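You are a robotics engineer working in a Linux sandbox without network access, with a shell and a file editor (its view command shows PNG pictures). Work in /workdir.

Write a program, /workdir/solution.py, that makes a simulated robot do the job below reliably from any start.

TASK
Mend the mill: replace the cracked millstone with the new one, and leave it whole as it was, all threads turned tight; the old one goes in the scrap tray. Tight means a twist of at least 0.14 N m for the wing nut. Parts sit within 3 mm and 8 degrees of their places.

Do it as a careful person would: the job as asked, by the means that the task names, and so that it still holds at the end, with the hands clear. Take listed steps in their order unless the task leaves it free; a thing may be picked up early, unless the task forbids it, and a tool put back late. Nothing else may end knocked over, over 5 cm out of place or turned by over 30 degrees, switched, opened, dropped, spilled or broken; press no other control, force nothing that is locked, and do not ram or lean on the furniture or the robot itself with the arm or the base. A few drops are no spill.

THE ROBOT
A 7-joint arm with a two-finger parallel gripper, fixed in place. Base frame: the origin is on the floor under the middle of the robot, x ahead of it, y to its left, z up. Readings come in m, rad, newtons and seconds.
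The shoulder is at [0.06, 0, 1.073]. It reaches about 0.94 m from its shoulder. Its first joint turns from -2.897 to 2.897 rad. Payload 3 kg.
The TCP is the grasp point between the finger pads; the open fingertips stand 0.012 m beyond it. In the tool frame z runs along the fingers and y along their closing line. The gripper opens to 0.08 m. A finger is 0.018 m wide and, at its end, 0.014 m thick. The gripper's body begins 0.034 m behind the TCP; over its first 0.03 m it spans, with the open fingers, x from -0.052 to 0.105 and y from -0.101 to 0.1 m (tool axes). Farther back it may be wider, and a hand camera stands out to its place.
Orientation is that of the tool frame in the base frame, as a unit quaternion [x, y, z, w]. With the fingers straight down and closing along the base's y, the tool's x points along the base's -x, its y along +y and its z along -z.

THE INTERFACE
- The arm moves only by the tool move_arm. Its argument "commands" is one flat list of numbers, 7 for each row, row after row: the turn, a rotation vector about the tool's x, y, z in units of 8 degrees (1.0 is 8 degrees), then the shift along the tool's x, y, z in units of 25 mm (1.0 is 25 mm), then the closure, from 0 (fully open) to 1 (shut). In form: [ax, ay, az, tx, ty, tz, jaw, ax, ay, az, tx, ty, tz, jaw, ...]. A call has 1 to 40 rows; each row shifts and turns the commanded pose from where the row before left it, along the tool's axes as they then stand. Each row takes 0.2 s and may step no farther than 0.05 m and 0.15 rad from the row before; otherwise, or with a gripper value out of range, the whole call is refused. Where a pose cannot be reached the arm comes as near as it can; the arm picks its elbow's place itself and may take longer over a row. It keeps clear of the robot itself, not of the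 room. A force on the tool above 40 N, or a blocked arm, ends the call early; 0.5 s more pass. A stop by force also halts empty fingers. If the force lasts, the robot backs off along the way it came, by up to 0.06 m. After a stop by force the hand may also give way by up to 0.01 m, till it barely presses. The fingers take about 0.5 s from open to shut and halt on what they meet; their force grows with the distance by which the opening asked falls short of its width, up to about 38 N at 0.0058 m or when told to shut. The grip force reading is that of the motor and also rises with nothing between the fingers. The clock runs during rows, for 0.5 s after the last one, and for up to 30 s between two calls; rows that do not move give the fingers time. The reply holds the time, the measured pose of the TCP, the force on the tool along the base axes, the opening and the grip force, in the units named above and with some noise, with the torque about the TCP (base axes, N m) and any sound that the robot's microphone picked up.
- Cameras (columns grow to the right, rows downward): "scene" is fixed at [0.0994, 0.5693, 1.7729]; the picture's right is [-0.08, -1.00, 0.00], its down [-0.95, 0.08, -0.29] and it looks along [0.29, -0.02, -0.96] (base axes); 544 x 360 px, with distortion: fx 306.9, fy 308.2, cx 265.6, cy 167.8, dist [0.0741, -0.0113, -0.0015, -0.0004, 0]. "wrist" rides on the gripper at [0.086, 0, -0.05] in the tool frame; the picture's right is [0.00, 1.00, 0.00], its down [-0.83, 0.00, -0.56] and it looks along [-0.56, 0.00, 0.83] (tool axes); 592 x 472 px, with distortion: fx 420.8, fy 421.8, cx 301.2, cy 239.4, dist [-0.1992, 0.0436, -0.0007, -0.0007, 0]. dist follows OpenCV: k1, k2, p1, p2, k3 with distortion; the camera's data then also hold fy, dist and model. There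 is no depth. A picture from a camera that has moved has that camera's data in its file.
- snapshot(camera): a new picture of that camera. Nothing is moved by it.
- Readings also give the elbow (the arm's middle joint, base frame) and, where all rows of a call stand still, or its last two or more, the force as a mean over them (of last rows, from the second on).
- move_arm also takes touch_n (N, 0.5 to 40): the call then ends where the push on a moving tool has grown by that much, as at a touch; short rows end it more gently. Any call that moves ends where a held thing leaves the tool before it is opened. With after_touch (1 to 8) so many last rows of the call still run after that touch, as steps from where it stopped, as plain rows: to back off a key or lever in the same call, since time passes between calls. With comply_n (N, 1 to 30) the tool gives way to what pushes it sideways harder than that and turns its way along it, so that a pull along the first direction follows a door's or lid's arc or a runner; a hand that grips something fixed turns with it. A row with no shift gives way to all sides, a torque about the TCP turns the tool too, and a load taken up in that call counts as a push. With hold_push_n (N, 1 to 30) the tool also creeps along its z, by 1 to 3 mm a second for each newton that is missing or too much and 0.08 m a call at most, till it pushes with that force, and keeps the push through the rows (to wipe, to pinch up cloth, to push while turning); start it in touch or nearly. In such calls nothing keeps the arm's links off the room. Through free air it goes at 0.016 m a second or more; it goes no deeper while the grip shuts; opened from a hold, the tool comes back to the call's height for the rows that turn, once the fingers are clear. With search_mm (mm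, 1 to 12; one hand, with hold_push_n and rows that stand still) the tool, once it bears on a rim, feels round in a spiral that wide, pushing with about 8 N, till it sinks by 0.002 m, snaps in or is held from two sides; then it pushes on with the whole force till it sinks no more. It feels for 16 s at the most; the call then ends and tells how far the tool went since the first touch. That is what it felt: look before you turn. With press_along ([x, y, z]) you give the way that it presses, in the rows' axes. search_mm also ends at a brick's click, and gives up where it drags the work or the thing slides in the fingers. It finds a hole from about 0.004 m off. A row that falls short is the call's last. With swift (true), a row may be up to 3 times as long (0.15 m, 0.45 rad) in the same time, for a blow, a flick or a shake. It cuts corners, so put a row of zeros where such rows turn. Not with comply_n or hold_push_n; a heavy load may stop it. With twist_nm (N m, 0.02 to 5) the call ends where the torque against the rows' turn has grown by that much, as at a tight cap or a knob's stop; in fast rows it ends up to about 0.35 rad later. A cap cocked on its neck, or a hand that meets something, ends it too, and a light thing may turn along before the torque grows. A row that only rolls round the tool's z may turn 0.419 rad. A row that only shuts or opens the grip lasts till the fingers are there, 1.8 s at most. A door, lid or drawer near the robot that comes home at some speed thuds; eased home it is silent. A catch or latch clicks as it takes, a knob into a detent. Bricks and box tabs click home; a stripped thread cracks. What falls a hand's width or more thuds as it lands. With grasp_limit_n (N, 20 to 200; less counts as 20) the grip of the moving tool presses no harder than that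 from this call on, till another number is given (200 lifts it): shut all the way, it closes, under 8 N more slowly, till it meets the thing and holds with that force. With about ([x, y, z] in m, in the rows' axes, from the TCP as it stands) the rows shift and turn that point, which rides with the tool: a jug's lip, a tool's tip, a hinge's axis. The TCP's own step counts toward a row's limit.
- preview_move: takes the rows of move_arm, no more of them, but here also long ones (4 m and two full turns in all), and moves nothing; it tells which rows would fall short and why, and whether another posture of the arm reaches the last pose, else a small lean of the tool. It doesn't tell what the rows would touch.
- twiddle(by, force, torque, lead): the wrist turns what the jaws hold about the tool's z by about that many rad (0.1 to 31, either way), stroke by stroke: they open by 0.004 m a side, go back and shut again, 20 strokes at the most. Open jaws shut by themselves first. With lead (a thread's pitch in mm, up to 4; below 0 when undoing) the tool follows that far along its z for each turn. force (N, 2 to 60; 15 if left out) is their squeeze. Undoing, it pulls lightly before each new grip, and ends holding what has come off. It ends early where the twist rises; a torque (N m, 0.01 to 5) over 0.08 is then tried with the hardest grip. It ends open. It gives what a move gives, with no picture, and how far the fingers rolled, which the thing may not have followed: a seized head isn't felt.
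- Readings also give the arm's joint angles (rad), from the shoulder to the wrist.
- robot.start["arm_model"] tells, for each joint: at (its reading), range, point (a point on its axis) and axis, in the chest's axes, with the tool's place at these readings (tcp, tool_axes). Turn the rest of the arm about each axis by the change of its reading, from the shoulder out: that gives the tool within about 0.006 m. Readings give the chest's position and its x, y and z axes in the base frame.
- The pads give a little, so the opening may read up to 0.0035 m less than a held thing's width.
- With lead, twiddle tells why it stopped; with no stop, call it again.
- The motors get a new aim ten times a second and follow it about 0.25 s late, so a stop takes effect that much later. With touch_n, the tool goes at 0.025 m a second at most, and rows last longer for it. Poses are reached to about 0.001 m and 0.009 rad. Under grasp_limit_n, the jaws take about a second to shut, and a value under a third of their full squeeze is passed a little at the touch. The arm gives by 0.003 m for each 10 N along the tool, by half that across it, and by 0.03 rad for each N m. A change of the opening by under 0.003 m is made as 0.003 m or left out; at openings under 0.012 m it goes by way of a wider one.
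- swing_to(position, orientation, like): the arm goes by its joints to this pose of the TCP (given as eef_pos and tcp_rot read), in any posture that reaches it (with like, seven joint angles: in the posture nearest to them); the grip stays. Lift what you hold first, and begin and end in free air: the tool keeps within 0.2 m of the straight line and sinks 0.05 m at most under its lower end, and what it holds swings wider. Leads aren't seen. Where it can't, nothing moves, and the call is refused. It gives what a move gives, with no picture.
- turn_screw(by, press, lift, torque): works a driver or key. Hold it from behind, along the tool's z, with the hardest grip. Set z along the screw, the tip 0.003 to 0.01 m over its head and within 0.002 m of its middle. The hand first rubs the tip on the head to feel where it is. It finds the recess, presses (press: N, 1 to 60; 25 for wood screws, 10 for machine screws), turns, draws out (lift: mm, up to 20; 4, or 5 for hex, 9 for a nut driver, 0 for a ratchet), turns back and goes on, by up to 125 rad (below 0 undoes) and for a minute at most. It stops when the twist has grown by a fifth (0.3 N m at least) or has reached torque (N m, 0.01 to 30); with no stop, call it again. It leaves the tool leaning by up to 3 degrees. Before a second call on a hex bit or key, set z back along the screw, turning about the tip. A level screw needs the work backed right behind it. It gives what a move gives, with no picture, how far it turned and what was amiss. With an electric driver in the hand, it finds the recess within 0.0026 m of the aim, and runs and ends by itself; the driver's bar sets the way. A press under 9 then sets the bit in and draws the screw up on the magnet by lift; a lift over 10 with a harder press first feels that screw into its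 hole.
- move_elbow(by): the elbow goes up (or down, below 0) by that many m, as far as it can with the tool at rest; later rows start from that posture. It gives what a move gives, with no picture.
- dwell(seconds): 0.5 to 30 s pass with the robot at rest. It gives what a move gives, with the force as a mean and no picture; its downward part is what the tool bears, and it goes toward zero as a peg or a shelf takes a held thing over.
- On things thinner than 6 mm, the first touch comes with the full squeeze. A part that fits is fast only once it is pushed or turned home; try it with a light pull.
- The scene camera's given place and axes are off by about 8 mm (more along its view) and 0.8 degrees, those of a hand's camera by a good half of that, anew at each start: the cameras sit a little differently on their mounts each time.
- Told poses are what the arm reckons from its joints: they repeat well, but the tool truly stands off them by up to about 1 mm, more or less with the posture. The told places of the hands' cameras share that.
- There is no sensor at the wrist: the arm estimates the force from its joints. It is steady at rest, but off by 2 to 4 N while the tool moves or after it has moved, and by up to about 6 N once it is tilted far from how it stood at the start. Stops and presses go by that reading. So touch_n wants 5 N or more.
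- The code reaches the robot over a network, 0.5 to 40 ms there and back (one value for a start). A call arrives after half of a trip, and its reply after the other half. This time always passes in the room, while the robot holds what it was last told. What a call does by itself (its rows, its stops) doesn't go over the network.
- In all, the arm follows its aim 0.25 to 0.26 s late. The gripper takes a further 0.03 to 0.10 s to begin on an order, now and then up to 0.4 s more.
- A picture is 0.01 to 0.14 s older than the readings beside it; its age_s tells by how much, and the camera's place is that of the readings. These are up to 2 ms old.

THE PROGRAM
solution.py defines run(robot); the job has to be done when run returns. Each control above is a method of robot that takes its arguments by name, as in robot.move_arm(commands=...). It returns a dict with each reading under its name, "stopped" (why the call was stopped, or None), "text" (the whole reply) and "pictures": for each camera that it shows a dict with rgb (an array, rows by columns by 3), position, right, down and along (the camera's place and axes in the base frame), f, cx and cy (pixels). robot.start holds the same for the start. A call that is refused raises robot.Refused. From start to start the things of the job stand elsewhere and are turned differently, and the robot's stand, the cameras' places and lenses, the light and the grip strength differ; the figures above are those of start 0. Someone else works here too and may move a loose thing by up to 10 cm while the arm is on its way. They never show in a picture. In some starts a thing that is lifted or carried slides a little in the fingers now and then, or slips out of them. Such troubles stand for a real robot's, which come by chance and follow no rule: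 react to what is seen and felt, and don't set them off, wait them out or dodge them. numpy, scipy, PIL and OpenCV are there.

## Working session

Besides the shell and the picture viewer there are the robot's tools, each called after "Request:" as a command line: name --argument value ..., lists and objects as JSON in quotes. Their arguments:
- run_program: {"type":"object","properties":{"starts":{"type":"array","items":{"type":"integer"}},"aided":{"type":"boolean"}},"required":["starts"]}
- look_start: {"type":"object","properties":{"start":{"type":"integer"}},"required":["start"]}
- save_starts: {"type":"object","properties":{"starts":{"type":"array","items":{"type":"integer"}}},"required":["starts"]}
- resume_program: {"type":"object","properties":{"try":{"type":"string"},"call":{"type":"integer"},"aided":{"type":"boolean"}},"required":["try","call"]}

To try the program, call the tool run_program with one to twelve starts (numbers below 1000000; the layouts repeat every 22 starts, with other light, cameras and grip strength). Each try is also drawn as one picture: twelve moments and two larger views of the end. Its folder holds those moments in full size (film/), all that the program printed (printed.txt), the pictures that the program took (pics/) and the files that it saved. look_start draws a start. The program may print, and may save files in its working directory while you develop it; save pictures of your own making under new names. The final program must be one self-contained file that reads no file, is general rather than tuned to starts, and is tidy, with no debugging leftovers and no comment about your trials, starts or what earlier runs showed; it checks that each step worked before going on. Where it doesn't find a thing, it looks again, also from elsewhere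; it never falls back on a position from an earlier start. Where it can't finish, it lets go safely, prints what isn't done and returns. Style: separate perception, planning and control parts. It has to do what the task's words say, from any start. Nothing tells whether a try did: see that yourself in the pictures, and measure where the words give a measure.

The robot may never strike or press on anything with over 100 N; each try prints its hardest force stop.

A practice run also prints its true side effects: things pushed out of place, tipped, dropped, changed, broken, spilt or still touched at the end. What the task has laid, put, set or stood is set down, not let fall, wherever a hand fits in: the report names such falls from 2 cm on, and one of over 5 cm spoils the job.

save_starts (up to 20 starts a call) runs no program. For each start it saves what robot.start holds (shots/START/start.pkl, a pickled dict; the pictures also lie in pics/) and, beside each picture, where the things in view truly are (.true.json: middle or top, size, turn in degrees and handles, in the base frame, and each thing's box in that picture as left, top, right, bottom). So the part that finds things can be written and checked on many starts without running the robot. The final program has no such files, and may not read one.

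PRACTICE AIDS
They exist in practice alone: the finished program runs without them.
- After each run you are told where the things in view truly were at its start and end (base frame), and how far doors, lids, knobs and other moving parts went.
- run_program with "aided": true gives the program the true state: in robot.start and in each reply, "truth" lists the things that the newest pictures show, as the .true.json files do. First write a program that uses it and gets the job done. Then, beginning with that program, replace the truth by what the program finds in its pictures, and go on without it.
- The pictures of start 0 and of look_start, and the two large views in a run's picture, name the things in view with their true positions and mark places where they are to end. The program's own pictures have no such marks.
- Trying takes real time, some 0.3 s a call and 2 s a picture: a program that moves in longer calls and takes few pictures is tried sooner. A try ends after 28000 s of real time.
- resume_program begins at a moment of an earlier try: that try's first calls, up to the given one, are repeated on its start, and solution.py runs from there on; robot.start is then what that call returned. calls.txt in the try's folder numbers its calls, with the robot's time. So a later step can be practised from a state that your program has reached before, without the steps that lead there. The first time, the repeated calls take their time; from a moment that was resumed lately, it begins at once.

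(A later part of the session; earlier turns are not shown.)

```bash
cd /workdir; ls; ls dev src; wc -l src/*; cat src/35_find.py
```

```text
dev
pics
runs
shots
solution.py
src
start0
dev:
a.png
b.png
bias.py
build.sh
c.png
c56.py
c57.py
cal.pkl
cal2.pkl
ctl1.py
ctx.sh
drop1.py
drop2.py
dv.py
e1.py
e2.py
e3.py
ed.py
exp1.py
exp2.py
exp_hold.py
f2.py
f3.py
f4.py
fall.py
g1.py
kin0.py
leaf.py
lg.sh
lib0.py
m0.png
m12.png
m9.pkl
mont.py
ortho.py
pm.py
reg.py
resume.py
s50.py
sec.sh
shim.py
sp.py
t1.py
t2.py
t3.py
t4.py
t5.py
t6.py
t7.py
t8.py
t9.py
th.py
tile.py
tw.py
u1.py
u2.py
u3.py
u4.py
v1.py
v2.py
v3.py
v4.py
v5.py
v6.py
v7.py
v8.py
x1.py

src:
10_geometry.py
20_shape.py
25_parts.py
30_view.py
35_find.py
38_eyes.py
40_kinematics.py
45_planner.py
50_arm.py
60_handler.py
65_nut.py
70_job.py
  113 src/10_geometry.py
  100 src/20_shape.py
  240 src/25_parts.py
  263 src/30_view.py
   98 src/35_find.py
  117 src/38_eyes.py
   63 src/40_kinematics.py
  193 src/45_planner.py
   63 src/50_arm.py
  236 src/60_handler.py
  103 src/65_nut.py
  162 src/70_job.py
 1751 total
def spot(view, thing, world, bodies):
    """Pixels amid patches that have the thing's colour and about its size, the likeliest first."""
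    ground = view.mask('table') | view.mask('tan') | view.mask('yellow')
    regions = [~view.covered(bodies), ~view.covered(bodies, 0)]     # it may touch a flat body of its own colour
    if thing in world.parts:
        bowl = view.silhouette([world.bowl()]) > 0
        regions.append(bowl & ~view.covered(world.bodies(thing, world.mill)))
        ground |= bowl
    height, found = TABLE + thing.spot[2], []
    for region in regions:
        mask = cv2.morphologyEx((view.mask(thing.colour) & region).astype(np.uint8), cv2.MORPH_OPEN, np.ones((3, 3)))
        mask = cv2.morphologyEx(mask, cv2.MORPH_CLOSE, np.ones((5, 5)))
        for outline in cv2.findContours(mask, cv2.RETR_EXTERNAL, cv2.CHAIN_APPROX_NONE)[0]:
            moments = cv2.moments(cv2.convexHull(view.on_level(outline[:, 0], height)[:, :2].astype(np.float32)))
            if len(outline) < 12 or not thing.area / 5 < moments['m00'] < thing.area * 5:
                continue
            place = np.array([moments['m10'] / moments['m00'], moments['m01'] / moments['m00'], height])
            patch = cv2.fillConvexPoly(np.zeros_like(mask), cv2.convexHull(outline), 1)
            around = cv2.dilate(patch, np.ones((19, 19))) > cv2.dilate(patch, np.ones((11, 11)))
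            if (around.any() and ground[around].mean() > 0.35 and apart(place, SHOULDER) < 1.0
                    and all(apart(place, other) > 0.01 for _, other in found)):
                found.append((abs(np.log(moments['m00'] / thing.area)) - ground[around].mean(), place))
    return [view.project(place) for _, place in sorted(found, key=lambda entry: entry[0])]


def recognise(view, thing, pixel, world, bodies):
    """The best sighting of a thing at a pixel from spot: at rest on one of the level floors, or else tumbled."""
    off = 0.004 + 0.06 * np.sqrt(thing.area)

    def floors_near(points):
        return {world.floor(point, thing, margin) for point in points for margin in (-0.015, 0.015)}

    def sighting(floor, poses, spread, *more):
        middles = np.array([carry(pose, thing.spot) for pose in poses]) + floor * UP
        shifts = view.on_level(np.tile(pixel, (len(poses), 1)), middles[:, 2]) - middles + floor * UP
        seen = locate(view, thing.shape, [*map(shifted, poses, shifts), *more], [off, off, *spread], bodies, 6)
        if floor not in floors_near([carry(seen.pose, thing.spot)]):
            return Sighting(thing.pose)
        trust = np.clip(view.filled(thing.shape, seen.pose) / 0.6, 0.01, 1)
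        return seen._replace(quality=seen.quality * trust, evidence=seen.evidence * trust)

    best = Sighting(thing.pose)
    floors = floors_near(view.on_level([pixel] * 3, TABLE + np.array([0.01, 0.03, 0.09])))
    radius = length(thing.shape.corners() - thing.spot).max()
    step = min(rad(10), 9 * length(view.on_level(pixel, TABLE) - view.eye)[0] / view.focal[0] / radius)
    for rest in thing.rests:
        period, tilt = (thing.symmetry, 0.01) if abs(rest[2, 2]) > 0.99 else (2 * np.pi, 0.0006 / radius)
        poses = [upright(0 * UP, yaw) @ rest for yaw in np.arange(0, period - 1e-6, step)]
        for floor in floors:
            best = max(best, sighting(floor, poses, [0.001, tilt, tilt, 0.15]), key=lambda seen: seen.evidence)
        if best.quality > PLAIN:
            return best
    for floor in floors if isinstance(thing, Part) else []:
        poses = [thing.resting(frame(axes=axes), 0) for axes in Rotation.random(500, 0).as_matrix()]
        seen = sighting(floor, poses, [0.008, 0.2, 0.2, 0.2], best.pose)
        if seen.quality > max(SURE, best.quality + 0.06) and seen.evidence > best.evidence:
            best = seen
    return best


class Ground:
    """A map of the table top: where the views show it bare, and where they show something else."""

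    CELL = 0.006

    def __init__(self, views, bodies):
        self.points = self._grid(1.2) + TABLE * UP
        self.bare, self.taken = np.zeros((2, *self.points.shape[:2]), bool)
        for view in views:
            table = view.mask('table')
            self.bare |= view.shows(table & ~view.covered([]), self.points)
            self.taken |= view.shows(~table & ~view.covered(bodies, 0), self.points)
        self.taken &= ~self.bare
        self.room = self.CELL * cv2.distanceTransform(cv2.medianBlur(self.bare.astype(np.uint8), 3), cv2.DIST_L2, 5)

    def _grid(self, half_size):
        axis = np.arange(-(half_size // self.CELL), half_size // self.CELL + 1) * self.CELL
        return np.stack([*np.meshgrid(axis, axis), np.zeros((len(axis), len(axis)))], -1)

    def block(self, point):
        """Note that something now lies near this point."""
        self.room = np.minimum(self.room, apart(self.points, point) - 0.06)

    def notch(self, half_width):
        """Where a board of this width stands and faces the robot: (how well it fits, its lower edge's pose)."""
        evidence = self.bare.astype(np.float32) - self.taken
        places = []
        for yaw in rad(np.arange(0, 360, 2)):
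            x, y, _ = np.moveaxis(self._grid(half_width + 0.05) @ turn(UP * yaw), -1, 0)
            front, back = (-0.03 < y) & (y < 0), (0 < y) & (y < 0.03)
            within, beside = np.abs(x) < half_width, np.abs(np.abs(x) - half_width - 0.02) < 0.02
            pattern = 1.0 * (within & front) - (within & back) + 4.0 * (beside & back)
            scores = cv2.filter2D(evidence, -1, pattern / np.abs(pattern).sum())
            scores *= np.sin(bearing(self.points) - yaw) > 0.6
            places.append((scores.max(), upright(self.points.reshape(-1, 3)[scores.argmax()], yaw)))
        return max(places, key=lambda place: place[0])
```

```bash
cd /workdir; cat src/10_geometry.py src/20_shape.py src/25_parts.py
```

```text
"""Mend the seed mill: take it apart, scrap the cracked stone and rebuild it with the new one."""
import collections
import functools
import itertools

import cv2
import numpy as np
from scipy.spatial import ConvexHull
from scipy.spatial.transform import Rotation

rad = np.radians
UP = np.array([0.0, 0.0, 1.0])

TABLE = 0.74            # height of the table top; heights on the mill count from it
SPINDLE_TIP = 0.150
THREAD_TOP = 0.144      # the nut's underside stands this high where its thread takes
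SEATED = 0.002          # a part counts as seated within this height of its seat
KEY = 0.008             # one that misses its key rides less than this over its seat
PITCH = 0.00125
CRANK_LEAD = rad(7)     # the crank is set ahead by this much, as the nut drags it back on its way down
CRANK_DROOP = rad(12)   # the crank tips by this much while no nut holds it down
OPEN = 0.08             # the gripper's widest opening
LEANS = rad([-33, 52])   # between these the hand's body stays clear of the table
SHOULDER = np.array([0.06, 0.0, 0.0])


class Setback(Exception):
    """Something did not go as planned; the step looks again and starts over."""


# ---------------------------------------------------------------- geometry

def turn(vector):
    return Rotation.from_rotvec(vector).as_matrix()


def turn_vector(matrix):
    return Rotation.from_matrix(matrix).as_rotvec()


def frame(position=(0, 0, 0), axes=np.eye(3)):
    pose = np.eye(4)
    pose[:3, :3], pose[:3, 3] = axes, position
    return pose


def tool_pose(reading):
    return frame(reading['eef_pos'], Rotation.from_quat(reading['tcp_rot']).as_matrix())


def upright(position, yaw):
    return frame(position, turn(UP * yaw))


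def invert(pose):
    return frame(-pose[:3, :3].T @ pose[:3, 3], pose[:3, :3].T)


def carry(pose, points):
    return np.asarray(points) @ pose[:3, :3].T + pose[:3, 3]


def shifted(pose, shift):
    return frame(pose[:3, 3] + shift, pose[:3, :3])


def turned(pose, vector, centre):
    """The pose after a turn about a point, both given in the base frame."""
    return frame(centre, turn(vector)) @ frame(-np.asarray(centre)) @ pose


def yaw_of(pose):
    return np.arctan2(pose[1, 0], pose[0, 0])


def tilt_of(pose):
    return np.arccos(np.clip(pose[2, 2], -1, 1))


def wrap(angle, period=2 * np.pi):
    return (angle + period / 2) % period - period / 2


def bearing(point):
    return np.arctan2(point[..., 1] - SHOULDER[1], point[..., 0] - SHOULDER[0])


def heading(angle):
    return np.stack([np.cos(angle), np.sin(angle), np.zeros_like(angle, dtype=float)], -1)


def length(vector):
    return np.linalg.norm(vector, axis=-1)


def apart(first, second):
    """The level distance between points."""
    return length((first - second)[..., :2])


def pose_error(pose, guess):
    return np.r_[pose[:3, 3] - guess[:3, 3], turn_vector(pose[:3, :3] @ guess[:3, :3].T)]


def hand(yaw, lean=0.0):
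    """Tool axes with x toward yaw and the fingers down; a lean tips them toward yaw."""
    return turn(UP * yaw) @ np.diag([1.0, -1.0, -1.0]) @ turn([0, lean, 0])


def nudged(pose, change):
    return frame(pose[:3, 3] + change[:3], turn(change[3:]) @ pose[:3, :3])


# ---------------------------------------------------------------- shapes of the things

class Shape:
    """A rigid thing as the edges that a picture shows of it and the convex solids that fill it.

    Edges run anticlockwise seen from above; their sign says whether the inner side is the
    brighter (1) or the darker (-1) one, or that this is unknown (0).
    """

    def __init__(self, spacing):
        self.spacing = spacing
        self.marks = np.zeros((0, 7))
        self.cones = []
        self.solids = []

    def line(self, start, end, sign=0):
        start, end = np.array(start, float), np.array(end, float)
        count = max(2, int(length(end - start) / self.spacing))
        points = start + np.outer((np.arange(count) + 0.5) / count, end - start)
        self._mark(points, np.tile((end - start) / length(end - start), (count, 1)), sign)

    def loop(self, corners, sign=0):
        for start, end in zip(corners, np.roll(corners, -1, 0)):
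            self.line(start, end, sign)

    def ring(self, radius, z, sign=0, centre=(0, 0)):
        count = max(12, int(2 * np.pi * radius / self.spacing))
        angles = np.arange(count) * 2 * np.pi / count
        self._mark(radius * heading(angles) + [*centre, z], heading(angles + np.pi / 2), sign)

    def cone(self, low_radius, low, high_radius, high, centre=(0, 0), outline=True):
        around = heading(np.arange(24) * np.pi / 12)
        self.solid(np.vstack([low_radius * around + [*centre, low], high_radius * around + [*centre, high]]))
        if outline:
            self.cones.append((low_radius, low, high_radius, high, np.array([*centre, 0.0])))

    def block(self, low, high):
        self.solid(np.array(list(itertools.product(*zip(low, high)))))

    def solid(self, corners):
        planes = np.unique(np.round(ConvexHull(corners).equations, 6), axis=0)
        self.solids.append((corners, planes))

    def add(self, other, z):
        """Take in another shape that stands z higher."""
        self.marks = np.vstack([self.marks, other.marks + np.eye(7)[2] * z])
        self.cones += [(first, low + z, second, high + z, centre) for first, low, second, high, centre in other.cones]
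        for corners, _ in other.solids:
            self.solid(corners + z * UP)

    def _mark(self, points, tangents, sign):
        self.marks = np.vstack([self.marks, np.column_stack([points, tangents, np.full(len(points), sign)])])

    def edges(self, eye):
        """Edge samples (point, tangent, sign), with the outlines of round parts as seen from eye."""
        marks = [self.marks]
        for low_radius, low, high_radius, high, centre in self.cones:
            away = eye - centre
            radius = low_radius + (high_radius - low_radius) * (away[2] - low) / (high - low)
            if abs(radius) >= length(away[:2]):
                continue
            count = max(2, int((high - low) / self.spacing))
            for side in (-1, 1):
                out = heading(np.arctan2(away[1], away[0]) + side * np.arccos(radius / length(away[:2])))
                run = (high_radius - low_radius) * out + (high - low) * UP
                points = centre + low_radius * out + low * UP + np.outer((np.arange(count) + 0.5) / count, run)
                marks.append(np.column_stack([points, np.tile([*run / length(run), 0], (count, 1))]))
        return np.vstack(marks)

    def hides(self, points, eye, margin):
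        """Which points lie behind the solids, grown by margin; all in the shape's own frame."""
        hidden = np.zeros(len(points), bool)
        for _, planes in self.solids:
            start = points @ planes[:, :3].T + planes[:, 3] - margin
            rate = (eye - points) @ planes[:, :3].T + 1e-12
            crossing = -start / rate
            enter = np.where(rate < 0, crossing, 0).max(1).clip(0)
            leave = np.where(rate > 0, crossing, 1).min(1).clip(None, 1)
            hidden |= enter < leave
        return hidden

    def distance(self, points):
        """A lower bound of each point's distance from the solids, below zero inside them."""
        return np.min([(points @ planes[:, :3].T + planes[:, 3]).max(-1) for _, planes in self.solids], 0)

    def corners(self):
        return np.vstack([corners for corners, _ in self.solids])

    def skin(self, spacing):
        """Points spread over the solids' faces."""
        shares = np.array([(a, b, 30 - a - b) for a in range(31) for b in range(31 - a)]) / 30
        points = np.vstack([shares @ corners[face] for corners, _ in self.solids
                            for face in ConvexHull(corners).simplices])
        return points[np.unique(np.round(points / spacing), axis=0, return_index=True)[1]]


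def rectangle(half_x, half_y, z):
    return np.array([[half_x, half_y, z], [-half_x, half_y, z], [-half_x, -half_y, z], [half_x, -half_y, z]])


def foot_shape():
    shape = Shape(0.004)
    shape.block([-0.0997, -0.0746, 0], [0.0997, 0.0746, 0.016])
    shape.loop(rectangle(0.0997, 0.0746, 0.0155), 1)
    shape.cone(0.0578, 0.022, 0.024, 0.040, outline=False)
    shape.ring(0.0578, 0.022, -1)
    shape.cone(0.044, 0.058, 0.0488, 0.0735, outline=False)
    shape.ring(0.0488, 0.0735)
    shape.ring(0.0457, 0.0735, -1)
    shape.cone(0.021, 0.030, 0.021, 0.082, outline=False)
    shape.ring(0.021, 0.082, 1)
    shape.cone(0.004, 0.087, 0.004, SPINDLE_TIP - 0.001)
    shape.ring(0.003, SPINDLE_TIP, 1)
    return shape


def stone_shape(grooved):
    shape = Shape(0.002)
    shape.cone(0.0288, 0, 0.0288, 0.02)
    shape.ring(0.0288, 0)
    shape.ring(0.0288, 0.02)
    if grooved:
        for angle in rad(np.arange(-1.7, 358, 20)):
            for y, sign in ((0.0066, 1), (0.0055, -1)):
                shape.line(*carry(upright(0.02 * UP, angle), [[0.0075, y, 0], [0.026, y, 0]]), sign)
    return shape


def runner_shape():
    shape = Shape(0.002)
    shape.cone(0.029, 0, 0.029, 0.022)
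    shape.cone(0.009, 0.022, 0.009, 0.028, outline=False)
    shape.ring(0.029, 0)
    shape.ring(0.029, 0.026)
    shape.ring(0.0261, 0.026, -1)
    for angle in rad(np.arange(0, 360, 60)):
        shape.ring(0.0044, 0.0218, -1, 0.0174 * heading(angle)[:2])
    return shape


def crank_shape():
    shape, knob = Shape(0.0015), (0.0857, 0)
    shape.cone(0.014, 0, 0.014, 0.0118)
    shape.ring(0.014, 0)
    shape.ring(0.014, 0.0118)
    shape.ring(0.0058, 0.0118)
    shape.block([0, -0.007, 0.0075], [0.093, 0.007, 0.0115])
    for y, z in itertools.product((-0.007, 0.007), (0.0077, 0.0113)):
        shape.line([0.014, y, z], [0.08, y, z])
    shape.ring(0.0055, 0, centre=knob)
    shape.cone(0.0055, 0, 0.0055, 0.0075, knob)
    shape.cone(0.0065, 0.0115, 0.0117, 0.021, knob)
    shape.cone(0.0117, 0.021, 0.0117, 0.044, knob)
    shape.cone(0.0117, 0.044, 0.008, 0.048, knob, outline=False)
    return shape


def nut_shape():
    shape = Shape(0.0012)
    shape.cone(0.009, 0, 0.009, 0.012)
    shape.ring(0.009, 0)
    shape.ring(0.009, 0.012)
    shape.ring(0.0049, 0.012, -1)
    wing = 0.001 * np.array([[7.2, 12], [10.8, 22], [13.5, 24.2], [18.4, 23.6], [20.6, 21], [20.4, 12], [18, 9], [9, 4.5]])
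    for side in (-1, 1):
        faces = [np.array([[side * x, y, z] for x, z in wing]) for y in (-0.00195, 0.00195)]
        shape.solid(np.vstack(faces))
        for face in faces:
            for start, end in zip(face, face[1:]):
                shape.line(start, end)
    return shape


def tray_shape():
    shape = Shape(0.005)
    shape.block([-0.075, -0.06, 0], [0.075, 0.06, 0.004])
    for side in (-1, 1):
        shape.block([side * 0.072, -0.06, 0], [side * 0.075, 0.06, 0.025])
        shape.block([-0.075, side * 0.057, 0], [0.075, side * 0.06, 0.025])
    shape.loop(rectangle(0.0746, 0.0596, 0.0246), 1)
    shape.loop(rectangle(0.0722, 0.0572, 0.0249), -1)
    shape.loop(rectangle(0.0746, 0.0596, 0.001))
    return shape


def leaflet_shape():
    """The sheet leans back from the middle of its lower edge, toward y."""
    shape = Shape(0.008)
    sheet = np.array([[-0.211, 0, 0.002], [0.211, 0, 0.002], [0.211, 0.15, 0.265], [-0.211, 0.15, 0.265]])
    shape.solid(np.vstack([sheet, [[-0.211, 0.19, 0], [0.211, 0.19, 0]]]))
    shape.loop(sheet)
    return shape


@functools.lru_cache(maxsize=None)
def finger_shape(gap):
    shape = Shape(0.002)
    for side in (-1, 1):
        tip = [[x, side * (gap / 2 + y), z] for x in (-0.009, 0.009) for y in (0, 0.0145) for z in (-0.005, 0.011)]
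        root = [[x, side * (gap / 2 + y), -0.034] for x in (-0.011, 0.011) for y in (0.010, 0.032)]
        shape.solid(np.array(tip))
        shape.solid(np.array(tip[::2] + root))
    return shape


def palm_shape():
    shape = Shape(0.01)
    shape.solid(np.vstack([rectangle(0.022, 0.102, -0.034), rectangle(0.032, 0.104, -0.06), rectangle(0.032, 0.104, -0.1)]))
    shape.cone(0.052, -0.2, 0.052, -0.046)
    camera = (0.03, -0.04), (0.07, -0.04), (0.106, -0.059), (0.106, -0.09), (0.03, -0.09)
    shape.solid(np.array([[x, y, z] for x, z in camera for y in (-0.022, 0.022)]))
    return shape


Grasp = collections.namedtuple('Grasp', 'tool opening width cost', defaults=[0.0])


class Thing:
    """Something on the table: what is known of its kind, and its pose when it was last seen.

    colour is the one by which it is spotted; that colour covers about area (m^2) around spot.
    symmetry is the turn about its axis after which it looks the same; lying lists how it can rest
    when it has fallen over, as a roll about its x axis after a turn about its own axis (degrees).
    """

    def __init__(self, name, shape, colour, area, spot, symmetry, lying=()):
        self.name, self.shape, self.colour, self.area = name, shape, colour, area
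        self.spot, self.symmetry = np.array(spot, float), rad(symmetry)
        self.rests = [self.resting(frame(axes=turn([roll, 0, 0]) @ turn(UP * spin)), 0)
                      for roll, spin in rad([(0, 0), *lying])]
        self.pose, self.seen = np.eye(4), False

    @property
    def position(self):
        return self.pose[:3, 3]

    @property
    def middle(self):
        return carry(self.pose, self.spot)

    def resting(self, pose, floor):
        """The pose, raised or lowered till the thing's lowest point is at the floor's height."""
        return shifted(pose, UP * (floor - carry(pose, self.shape.corners())[:, 2].min()))

    def likeliest(self, pose):
        """Of the poses that look like this one, the one nearest to the last."""
        turns = np.round(yaw_of(invert(pose) @ self.pose) / self.symmetry)
        return pose @ upright(0 * UP, turns * self.symmetry)


class Part(Thing):
    """A thing that goes on the spindle, at the height seat.

    Its grasps, given in its own frame, serve while it stands. Otherwise the fingers may close
    along the y axis of any of its pinches, at any lean, and leaning the hand back rights it.
    play lists turns (vectors, in degrees) that it may take between the shut fingers.
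    """

    def __init__(self, name, seat, grasps, pinches, *looks, play=np.zeros((1, 3)), **more):
        super().__init__(name, *looks, **more)
        self.seat, self.grasps, self.pinches, self.play = seat, grasps, pinches, rad(play)


class World:
    """All things of the job, and which part the hand holds at which pose in the tool's frame."""

    def __init__(self):
        by_rim = [Grasp(frame(0.016 * UP, hand(yaw, rad(45))), OPEN, 0.0575) for yaw in rad(np.arange(0, 360, 10))]
        by_arm = [Grasp(frame([0.047, 0, 0.015], hand(np.pi, -lean)), 0.036, 0.0132, 2 * lean) for lean in rad([0, 13, 26])]
        by_hub = [Grasp(frame(0.016 * UP, hand(yaw)), 0.06, 0.0168) for yaw in (0, np.pi)]
        across = [Grasp(frame(0.012 * UP, hand(yaw)), OPEN, 0.0575) for yaw in rad(np.arange(0, 180, 30))]
        arm_and_knob = [Grasp(frame([0.047, 0, 0.0095]), 0.048, 0.0132),
                        Grasp(frame([0.0857, 0, 0.0325], hand(np.pi / 2)), 0.042, 0.0225)]
        any_side = [Grasp(frame(0.009 * UP), 0.044, 0.0168), Grasp(frame(0.0165 * UP, hand(np.pi / 2)), 0.058, 0.039),
                    Grasp(frame(0.009 * UP, turn([np.pi / 2, 0, 0])), 0.044, 0.014)]
        self.mill = Thing('mill', foot_shape(), 'tan', 0.03, [0, 0, 0.016], 180)
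        self.tray = Thing('scrap tray', tray_shape(), 'yellow', 0.02, [0, 0, 0.015], 180)
        self.leaflet = Thing('leaflet', leaflet_shape(), 'white', 0.13, [0, 0, 0], 360)
        self.old = Part('cracked stone', 0.082, by_rim, across, stone_shape(False), 'tan', 0.003, [0, 0, 0.01], 10,
                        lying=[(90, 0)])
        self.new = Part('new stone', 0.082, by_rim, across, stone_shape(True), 'white', 0.003, [0, 0, 0.012], 20,
                        lying=[(90, 0), (90, 10), (180, 0)], play=np.outer([-7, 0, 7], UP))
        self.runner = Part('runner', 0.102, by_rim, across, runner_shape(), 'grey', 0.003, [0, 0, 0.014], 60,
                           lying=[(90, 0), (90, 20), (90, 40), (180, 0)], play=np.outer([-10, 0, 10], UP))
        self.crank = Part('crank', 0.124, by_arm, arm_and_knob, crank_shape(), 'white', 0.0016, [0.03, 0, 0.01], 360,
                          lying=[(-90, -1.5), (90, 1.5), (158, 90)], play=np.outer([-9, -4, 0, 4, 9], [0, 1, 0]))
        self.nut = Part('wing nut', 0.136, by_hub, any_side, nut_shape(), 'yellow', 0.0006, [0, 0, 0.012], 180,
                        lying=[(90, 0), (90, -18), (90, 18), (120, 0), (180, 0)], play=np.outer(range(-24, 25, 8), UP))
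        self.stack = [self.old, self.runner, self.crank, self.nut]
        self.parts = [self.new, *self.stack]
        self.held, self.grip = None, None

    def whole_mill(self):
        """The mill as one thing, with its stack of parts on it."""
        shape = foot_shape()
        for part in self.stack:
            shape.add(part.shape, part.seat)
        return Thing('mill', shape, self.mill.colour, self.mill.area, self.mill.spot, 360)

    def standing(self):
        return [thing for thing in (self.mill, self.tray, self.leaflet, *self.parts)
                if thing.seen and thing is not self.held]

    def bodies(self, *without):
        return [(thing.shape, thing.pose) for thing in self.standing() if thing not in without]

    def on_spindle(self, height, yaw):
        return upright(self.mill.position + height * UP, yaw)

    def bowl(self):
        """Points round the inside of the bowl's rim."""
        return self.mill.position + 0.044 * heading(rad(np.arange(0, 360, 15))) + 0.0735 * UP

    def height(self, part):
        """How high a part's underside stands on the spindle."""
        return part.position[2] - self.mill.position[2]

    def mounted(self):
        """The parts that are on the spindle, or were when last seen."""
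        return [part for part in self.parts if part is not self.held
                and apart(part.position, self.mill.position) < 0.008 and part.position[2] > TABLE + 0.07]

    def scrapped(self):
        return self.floor(self.old.middle, self.old) == TABLE + 0.004 and self.old.middle[2] < TABLE + 0.04

    def floor(self, point, thing, margin=0.0):
        """The height of what bears a thing at or below this point: the mill's bowl or board, the tray or the table."""
        for bearer, half_size, height in ((self.mill, 0.045, 0.062), (self.mill, [0.1, 0.075], 0.016),
                                          (self.tray, [0.075, 0.06], 0.004)):
            x, y, z = carry(invert(bearer.pose), point)
            if thing in self.parts and bearer.seen and np.all(np.abs([x, y]) - margin < half_size) and z > height - 0.02:
                return TABLE + height
        return TABLE


def drooping(pose, angle):
    """The pose of the crank once it has tipped over the rim of the runner's boss by this angle."""
    return turned(pose, angle * pose[:3, 1], carry(pose, [0.013, 0, 0.006]))
```

```bash
cd /workdir; cat src/30_view.py src/38_eyes.py
```

```text
# ---------------------------------------------------------------- perception

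def camera_pose(picture):
    axes = np.column_stack([picture['right'], picture['down'], picture['along']])
    return frame(picture['position'], turn(turn_vector(axes)))


def chroma(rgb):
    logs = np.log(rgb.astype(np.float32) + 6)
    return logs[..., [0, 2]] - logs[..., [1]]


def commonest_chroma(rgb):
    values = chroma(cv2.blur(rgb, (5, 5)))[::3, ::3].reshape(-1, 2)
    counts, first, second = np.histogram2d(*values.T, bins=60, range=[[-1.5, 1.5]] * 2)
    row, column = np.unravel_index(cv2.blur(counts, (3, 3)).argmax(), counts.shape)
    return np.array([first[row], second[column]]) + 0.025


class Mount:
    """How the hand camera sits on the tool: as told, and the correction found by calibration."""

    def __init__(self, told):
        self.told = told
        self.correction = np.eye(4)


class View:
    """One picture of the hand camera, with its colours scaled so that the table is (1, 1, 1)."""

    def __init__(self, picture, mount, table_chroma, gap):
        self.mount = mount
        self.told = camera_pose(picture)
        self.tool = self.told @ invert(mount.told)
        self.fingers = finger_shape(round(gap, 3))
        self.focal = np.array([picture['f'], picture['fy']])
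        self.centre = np.array([picture['cx'], picture['cy']])
        self.lens = np.array(picture['dist'], float)
        rgb = np.asarray(picture['rgb'])
        self.size = np.array(rgb.shape[1::-1])
        smooth = cv2.GaussianBlur(rgb, (0, 0), 1.2)
        alike = length(chroma(smooth) - table_chroma) < 0.2
        table = np.median(smooth[alike] if alike.sum() > 500 else smooth.reshape(-1, 3), axis=0)
        self.image = cv2.GaussianBlur(rgb.astype(np.float32), (0, 0), 0.6) * np.float32(1 / table[1])
        self.colour = (smooth / table).astype(np.float32)
        self._gradients = {}

    @property
    def camera(self):
        return self.told @ self.mount.correction

    @property
    def eye(self):
        return self.camera[:3, 3]

    def gradients(self, step):
        """The colour's change across and down the picture, over about step pixels."""
        if step not in self._gradients:
            smooth = cv2.GaussianBlur(self.image, (0, 0), 0.55 * step)
            self._gradients[step] = [cv2.Sobel(smooth, -1, *order, scale=step / 8) for order in ((1, 0), (0, 1))]
        return self._gradients[step]

    def project(self, points):
        """Pixels of base-frame points; those far outside the picture get a place off it."""
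        local = carry(invert(self.camera), points)
        depth = np.maximum(local[..., 2], 1e-3)
        x, y = np.clip(local[..., 0] / depth, -1.2, 1.2), np.clip(local[..., 1] / depth, -1.2, 1.2)
        k1, k2, p1, p2, k3 = self.lens
        square = x * x + y * y
        scale = 1 + square * (k1 + square * (k2 + square * k3))
        bent = np.stack([x * scale + 2 * p1 * x * y + p2 * (square + 2 * x * x),
                         y * scale + p1 * (square + 2 * y * y) + 2 * p2 * x * y], -1)
        return bent * self.focal + self.centre

    def on_level(self, pixels, z):
        """Where the rays through these pixels meet the level plane at height z."""
        matrix = np.array([[self.focal[0], 0, self.centre[0]], [0, self.focal[1], self.centre[1]], [0, 0, 1]])
        flat = cv2.undistortPoints(np.array(pixels, float).reshape(-1, 1, 2), matrix, self.lens)[:, 0]
        rays = np.column_stack([flat, np.ones(len(flat))]) @ self.camera[:3, :3].T
        return self.eye + rays * ((z - self.eye[2]) / np.minimum(rays[:, 2], -1e-3))[:, None]

    def mask(self, colour):
        """The pixels of a colour, judged against that of the table."""
        red, green, blue = np.moveaxis(self.colour + 0.04, -1, 0)
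        warm, cold = red / green, blue / green
        return {'table': (warm < 1.22) & (np.abs(cold - 1) < 0.2),
                'tan': (warm > 1.6) & (warm < 2.6) & (cold > 0.5) & (cold < 0.82),
                'yellow': (warm < 2.4) & (cold < 0.56),
                'grey': (warm > 1.25) & (warm < 1.9) & (cold > 0.8),
                'white': (warm > 1.25) & (warm < 1.9) & (cold > 0.76) & (green > 0.75)}[colour]

    def silhouette(self, solids):
        """The pixels that convex solids take up; each is given by its corners in the base frame."""
        cover = np.zeros(self.size[::-1], np.uint8)
        for corners in solids:
            points = corners[:, None] + (corners - corners[:, None]) * np.linspace(0, 0.5, 4)[:, None, None, None]
            points = points[(points - self.eye) @ self.camera[:3, 2] > 0.01]
            if len(points):
                cv2.fillConvexPoly(cover, cv2.convexHull(self.project(points).astype(np.int32)), 1)
        return cover

    def covered(self, bodies, flat=0.018):
        """The pixels on or near the fingers and these bodies, but for solids that are no higher than flat."""
        solids = [carry(pose, corners) for shape, pose in [(self.fingers, self.tool), *bodies] for corners, _ in shape.solids]
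        cover = self.silhouette(corners for corners in solids if corners[:, 2].max() > TABLE + flat)
        return cv2.dilate(cover, np.ones((9, 9))) > 0

    def filled(self, shape, pose):
        """The share of a shape's silhouette that shows neither the table nor the fingers."""
        cover = self.silhouette(carry(pose, corners) for corners, _ in shape.solids) > 0
        return (cover & ~self.mask('table') & ~self.covered([])).sum() / max(cover.sum(), 1)

    def shows(self, mask, points):
        """Which points lie in the picture on the pixels of a mask."""
        pixels = self.project(points)
        inside = self.inside(pixels)
        columns, rows = (pixels * inside[..., None]).round().astype(int).T
        return inside & mask[rows, columns].T

    def inside(self, pixels, border=3):
        return np.all((pixels > border) & (pixels < self.size - 1 - border), -1)

    def sees(self, points, others=()):
        """Which points lie in the picture and behind neither the fingers nor the other things."""
        seen = self.inside(self.project(points))
        for shape, pose in [(self.fingers, self.tool), *others]:
            back = invert(pose)
            seen[seen] = ~shape.hides(carry(back, points[seen]), carry(back, self.eye), 0.001)
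        return seen

    def edges(self, shape, pose, others=()):
        """The visible edge samples of a shape at a pose, in the shape's frame."""
        eye = carry(invert(pose), self.eye)
        marks = shape.edges(eye)
        marks = marks[~shape.hides(marks[:, :3], eye, -0.0005)]
        return marks[self.sees(carry(pose, marks[:, :3]), others)]

    def normals(self, points, tangents):
        """Pixels of edge samples and the unit steps across the edges toward their inner sides."""
        pixels = self.project(points)
        run = self.project(points + 1e-4 * tangents) - pixels
        return pixels, run[..., ::-1] * [1, -1] / (length(run)[..., None] + 1e-9)


def sample(image, pixels):
    pixels = np.asarray(pixels, np.float32)
    return cv2.remap(image, pixels[..., 0], pixels[..., 1], cv2.INTER_LINEAR, borderMode=cv2.BORDER_REPLICATE)


def contrast(change, signs):
    """How strongly colour steps (last axis) speak for edges of the given signs."""
    return np.where(signs == 0, length(change) / np.sqrt(3), (signs * change.mean(-1)).clip(0))


def match_edges(view, shape, pose, reach, others=()):
    """For each visible edge sample, the step in pixels to the likeliest picture edge within reach.

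    Returns the points, the steps, how a point's motion changes its step, and the edges' strengths.
    """
    marks = view.edges(shape, pose, others)
    points = carry(pose, marks[:, :3])
    if len(marks) == 0:
        return points, np.zeros(0), np.zeros((0, 3)), np.zeros(0)
    pixels, normals = view.normals(points, marks[:, 3:6] @ pose[:3, :3].T)
    steps = np.arange(-np.ceil(reach) - 2, np.ceil(reach) + 2.1, 0.5)
    across = pixels[:, None] + steps[:, None] * normals[:, None]
    along = normals[:, None, ::-1] * [1, -1]
    profile = sum(sample(view.image, across + side * along) for side in (-1, 0, 1)) / 3
    strength = contrast(profile[:, 3:] - profile[:, :-3], marks[:, 6:])
    steps = (steps[3:] + steps[:-3])[1:-1] / 2
    before, here, after = strength[:, :-2], strength[:, 1:-1], strength[:, 2:]
    merit = np.sqrt(here) * np.exp(-(steps / reach) ** 2) * ((here >= before) & (here > after))
    best = np.arange(len(marks)), merit.argmax(1)
    bend = np.minimum(before[best] - 2 * here[best] + after[best], -1e-6)
    offsets = steps[best[1]] + (0.25 * (before[best] - after[best]) / bend).clip(-0.5, 0.5)
    slopes = np.column_stack([((view.project(points + 1e-5 * axis) - pixels) * normals).sum(1) / 1e-5
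                              for axis in np.eye(3)])
    return points, offsets, slopes, np.where(merit[best] > 0, (here[best] - 0.015) / 0.04, 0).clip(0, 1)


def edge_weights(offsets, strengths, reach):
    return strengths / (1 + (offsets / (0.35 * reach)) ** 2) ** 2


Sighting = collections.namedtuple('Sighting', 'pose quality evidence information', defaults=(0.0, -np.inf, None))
LIKELY, SURE, PLAIN = 0.52, 0.72, 0.8     # qualities of a sighting


def fit(view, shape, guess, spread, others=(), start=None, reaches=(5, 4, 3, 2, 2)):
    """The pose near guess whose edges lie best on the picture's; its quality is the share that do.

    Its evidence also grows with their number, so that a pose gains nothing by hiding them.
    spread tells how far the pose may differ: shifts along and turns about the base axes.
    """
    pose, prior = guess if start is None else start, 1 / np.square(spread)
    for reach in reaches:
        points, offsets, slopes, strengths = match_edges(view, shape, pose, reach, others)
        if len(points) < 20:
            return Sighting(pose)
        rates = np.hstack([slopes, np.cross(points - pose[:3, 3], slopes)])
        change = np.zeros(6)
        for _ in range(3):
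            weighted = rates.T * edge_weights(offsets - rates @ change, strengths, reach) * 4 / reach ** 2
            information = weighted @ rates + np.diag(prior)
            change = np.linalg.solve(information, weighted @ offsets - prior * pose_error(pose, guess))
        pose = nudged(pose, change)
    quality = float(np.mean(strengths * (np.abs(offsets - rates @ change) < 1.2)))
    return Sighting(pose, quality, (quality - 0.35) * np.sqrt(len(points)), information)


def slide(view, shape, pose, spread, others):
    """Slide a shape's outline over the picture; returns (score, pose) for the places where it matches."""
    marks = view.edges(shape, pose, others)
    if len(marks) < 20:
        return []
    weight = np.sqrt(len(marks))
    marks = marks[np.linspace(0, len(marks) - 1, min(len(marks), 240)).astype(int)]
    points = carry(pose, marks[:, :3])
    pixels, normals = view.normals(points, marks[:, 3:6] @ pose[:3, :3].T)
    middle = points.mean(0)
    rates = (view.project(middle + 1e-4 * np.eye(3)) - view.project(middle)).T / 1e-4 * spread[:3]
    radius = 2.5 * np.linalg.norm(rates, 2)
    step = int(np.clip(radius / 14, 2, 4))
    axis = np.arange(-(radius // step) - 1, radius // step + 2) * step
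    grid = np.stack(np.meshgrid(axis, axis), -1).reshape(-1, 2)
    across, down = (sample(gradient, pixels + grid[:, None]) for gradient in view.gradients(step))
    strength = contrast(across * normals[:, :1] + down * normals[:, 1:], marks[:, 6])
    scores = (weight * (strength / (strength + 0.08) - 0.2).mean(1)).astype(np.float32)
    peaks = np.flatnonzero(scores >= cv2.dilate(scores.reshape(len(axis), -1), np.ones((3, 3))).ravel())
    back = np.linalg.pinv(rates) * np.array(spread[:3])[:, None]
    return [(scores[peak], shifted(pose, back @ grid[peak])) for peak in peaks[np.argsort(-scores[peaks])[:3]]]


def locate(view, shape, guesses, spread, others=(), tries=4):
    """The best sighting of a shape that lies within spread of one of the guessed poses."""
    best, starts = Sighting(guesses[0]), zip(guesses, guesses)
    for _ in range(2):
        places = [(score, place, guess) for start, guess in starts
                  for score, place in slide(view, shape, start, spread, others)]
        starts = []
        for _, place, guess in sorted(places, key=lambda entry: -entry[0])[:tries]:
            seen = fit(view, shape, guess, spread, others, place)
            if seen.evidence > best.evidence:
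                best, starts = seen, [(seen.pose, guess)]
    return best


def calibrate(mount, sightings, guess):
    """Correct the camera's mount so that sightings (view, seen) of one thing agree; returns its pose."""
    information = np.diag(1 / np.square([0.05, 0.05, 0.001, 0.001, 0.001, 1] + [0.005, 0.005, 0.008] + [0.01] * 3))
    pull = -information @ np.r_[np.zeros(6), pose_error(mount.correction, np.eye(4))]
    for view, seen in sightings:
        axes = view.told[:3, :3]
        lever = np.cross(axes.T, seen.pose[:3, 3] - view.eye).T
        rates = np.hstack([np.eye(6), -np.block([[axes, lever], [np.zeros((3, 3)), axes]])])
        weight = np.linalg.inv(np.linalg.inv(seen.information) + np.diag(np.square([0.0003] * 3 + [0.002] * 3)))
        information += rates.T @ weight @ rates
        pull += rates.T @ weight @ pose_error(seen.pose, guess)
    change = np.linalg.solve(information, pull)
    mount.correction = nudged(mount.correction, change[6:])
    return nudged(guess, change[:6])


class Eyes:
    """Takes pictures with the hand camera and keeps the world's poses up to date from them."""

    def __init__(self, robot, world):
        self.robot, self.world = robot, world
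        self.mount = Mount(invert(tool_pose(robot.start)) @ camera_pose(robot.start['pictures']['wrist']))
        self.table_chroma = None

    def scene_bearing(self):
        """The direction in which the fixed camera looks at the table."""
        position, along = camera_pose(self.robot.start['pictures']['scene'])[:3, [3, 2]].T
        return bearing(position + along * (TABLE - position[2]) / along[2])

    def look(self, gap):
        picture = self.robot.snapshot(camera='wrist')['pictures']['wrist']
        if self.table_chroma is None:
            self.table_chroma = commonest_chroma(np.asarray(picture['rgb']))
        view = View(picture, self.mount, self.table_chroma, gap)
        if self.world.held:
            self.world.held.pose = view.tool @ self.world.grip
        return view

    def others(self, thing):
        """All that can hide the thing, a part in the hand included."""
        held = self.world.held
        return self.world.bodies(thing) + ([(held.shape, held.pose)] if held not in (None, thing) else [])

    def accept(self, thing, seen):
        """Take a good enough sighting as the thing's pose; the mill takes its parts along."""
        if seen.quality < LIKELY:
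            return False
        pose = thing.likeliest(seen.pose)
        if thing in self.world.parts:
            pose = max(pose, thing.resting(pose, TABLE), key=lambda each: each[2, 3])
        if thing is self.world.mill:
            for part in self.world.mounted():
                part.pose = pose @ invert(thing.pose) @ part.pose
        thing.pose, thing.seen = pose, True
        return True

    def calibrate(self, views, whole):
        """Correct the camera's mount from views of the whole mill, and place the mill and its parts."""
        for size in (0.009, 0.005, 0.002, 0.001):
            sightings = [(view, locate(view, whole.shape, [whole.pose], [size] * 3 + [3 * size] * 3)) for view in views]
            sightings = [(view, seen) for view, seen in sightings if seen.quality >= LIKELY]
            if len(sightings) < 3:
                raise Setback('the mill is not where it was first seen')
            whole.pose = calibrate(self.mount, sightings, whole.pose)
        if sum(length(seen.pose[:3, 3] - whole.position) < 0.002 for _, seen in sightings) < len(views):
            raise Setback('the views of the mill do not agree')
        mill = self.world.mill
        mill.pose, mill.seen = upright(whole.position, yaw_of(whole.pose)), True
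        for part in self.world.stack:
            part.pose, part.seen = self.world.on_spindle(part.seat, yaw_of(mill.pose)), True

    def pick_out(self, views, thing):
        """Look for a thing wherever the views show the table; a sighting in full view counts most."""
        others, best, best_score = self.others(thing), Sighting(thing.pose), 0
        for view in views:
            for pixel in spot(view, thing, self.world, others)[:3]:
                if best_score < SURE:
                    seen = recognise(view, thing, pixel, self.world, others)
                    score = seen.quality * view.inside(view.project(carry(seen.pose, thing.shape.corners()))).mean()
                    if score > best_score:
                        best, best_score = seen, score
        if thing is self.world.old and tilt_of(best.pose) > np.pi / 2:      # it may go either way up
            best = best._replace(pose=best.pose @ frame(2 * thing.spot, turn([np.pi, 0, 0])))
        return self.accept(thing, best)

    def follow(self, view, thing):
        """Refine the pose of a thing that should still be about where it was; tells whether it is."""
        turns = np.linspace(-1, 1, 11) * min(0.45 * thing.symmetry, rad(20))
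        if thing in self.world.mounted():
            heights = {self.world.height(thing), thing.seat}
            turns = np.arange(0, np.pi, rad(10)) if thing is self.world.nut else turns
            return self._on_spindle(view, thing, heights, yaw_of(thing.pose) + turns)
        guesses = [turned(thing.pose, angle * UP, thing.position) for angle in turns]
        steady = thing is self.world.mill
        spread = [0.002, 0.002, 1e-4, 1e-4, 1e-4, 0.02] if steady else [0.004, 0.004, 0.0005, 0.005, 0.005, 0.1]
        return self.accept(thing, locate(view, thing.shape, guesses, spread, self.others(thing)))

    def _on_spindle(self, view, part, heights, yaws):
        guesses = [self.world.on_spindle(height, yaw) for height in heights for yaw in yaws]
        tilt = 0.005
        if part is self.world.crank:
            guesses, tilt = [drooping(guess, angle) for guess in guesses for angle in rad([1, 6, 12])], 0.04
        spread = [0.001, 0.001, 0.003, tilt, tilt, 0.1]
        return self.accept(part, locate(view, part.shape, guesses, spread, self.others(part), 8))

    def search(self, view, thing):
        """Look for a missing thing: on the spindle if it was near it, and on all that lies below."""
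        world = self.world
        if thing in world.parts and apart(thing.position, world.mill.position) < 0.05:
            if not self.follow(view, world.mill):
                self.pick_out([view], world.mill)
            heights = np.arange(thing.seat, SPINDLE_TIP, 0.006)[:3]
            if self._on_spindle(view, thing, heights, np.arange(0, thing.symmetry, rad(8))):
                return True
        return self.pick_out([view], thing)

    def measure_grip(self, view, grasp):
        """Find how the held part sits in the fingers; tells whether it could be seen there."""
        part = self.world.held
        meant = view.tool @ invert(grasp.tool)
        guesses = [part.pose] + [shifted(turned(meant, meant[:3, :3] @ play, view.tool[:3, 3]), -slid * UP)
                                 for play in part.play for slid in (0, 0.004, 0.008, 0.013, 0.018)]
        seen = locate(view, part.shape, guesses, [0.002, 0.002, 0.002, 0.04, 0.04, 0.1], self.others(part), 8)
        if self.accept(part, seen):
            self.world.grip = invert(view.tool) @ part.pose
        return seen.quality >= LIKELY

    def is_bare(self, view, point):
        """Whether nothing but the table shows around a point on it."""
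        around = point + np.vstack([radius * heading(np.arange(24) * np.pi / 12) for radius in (0.02, 0.04, 0.06)])
        return view.shows(~view.mask('table') & ~view.covered(self.others(None)), around).mean() < 0.1
```

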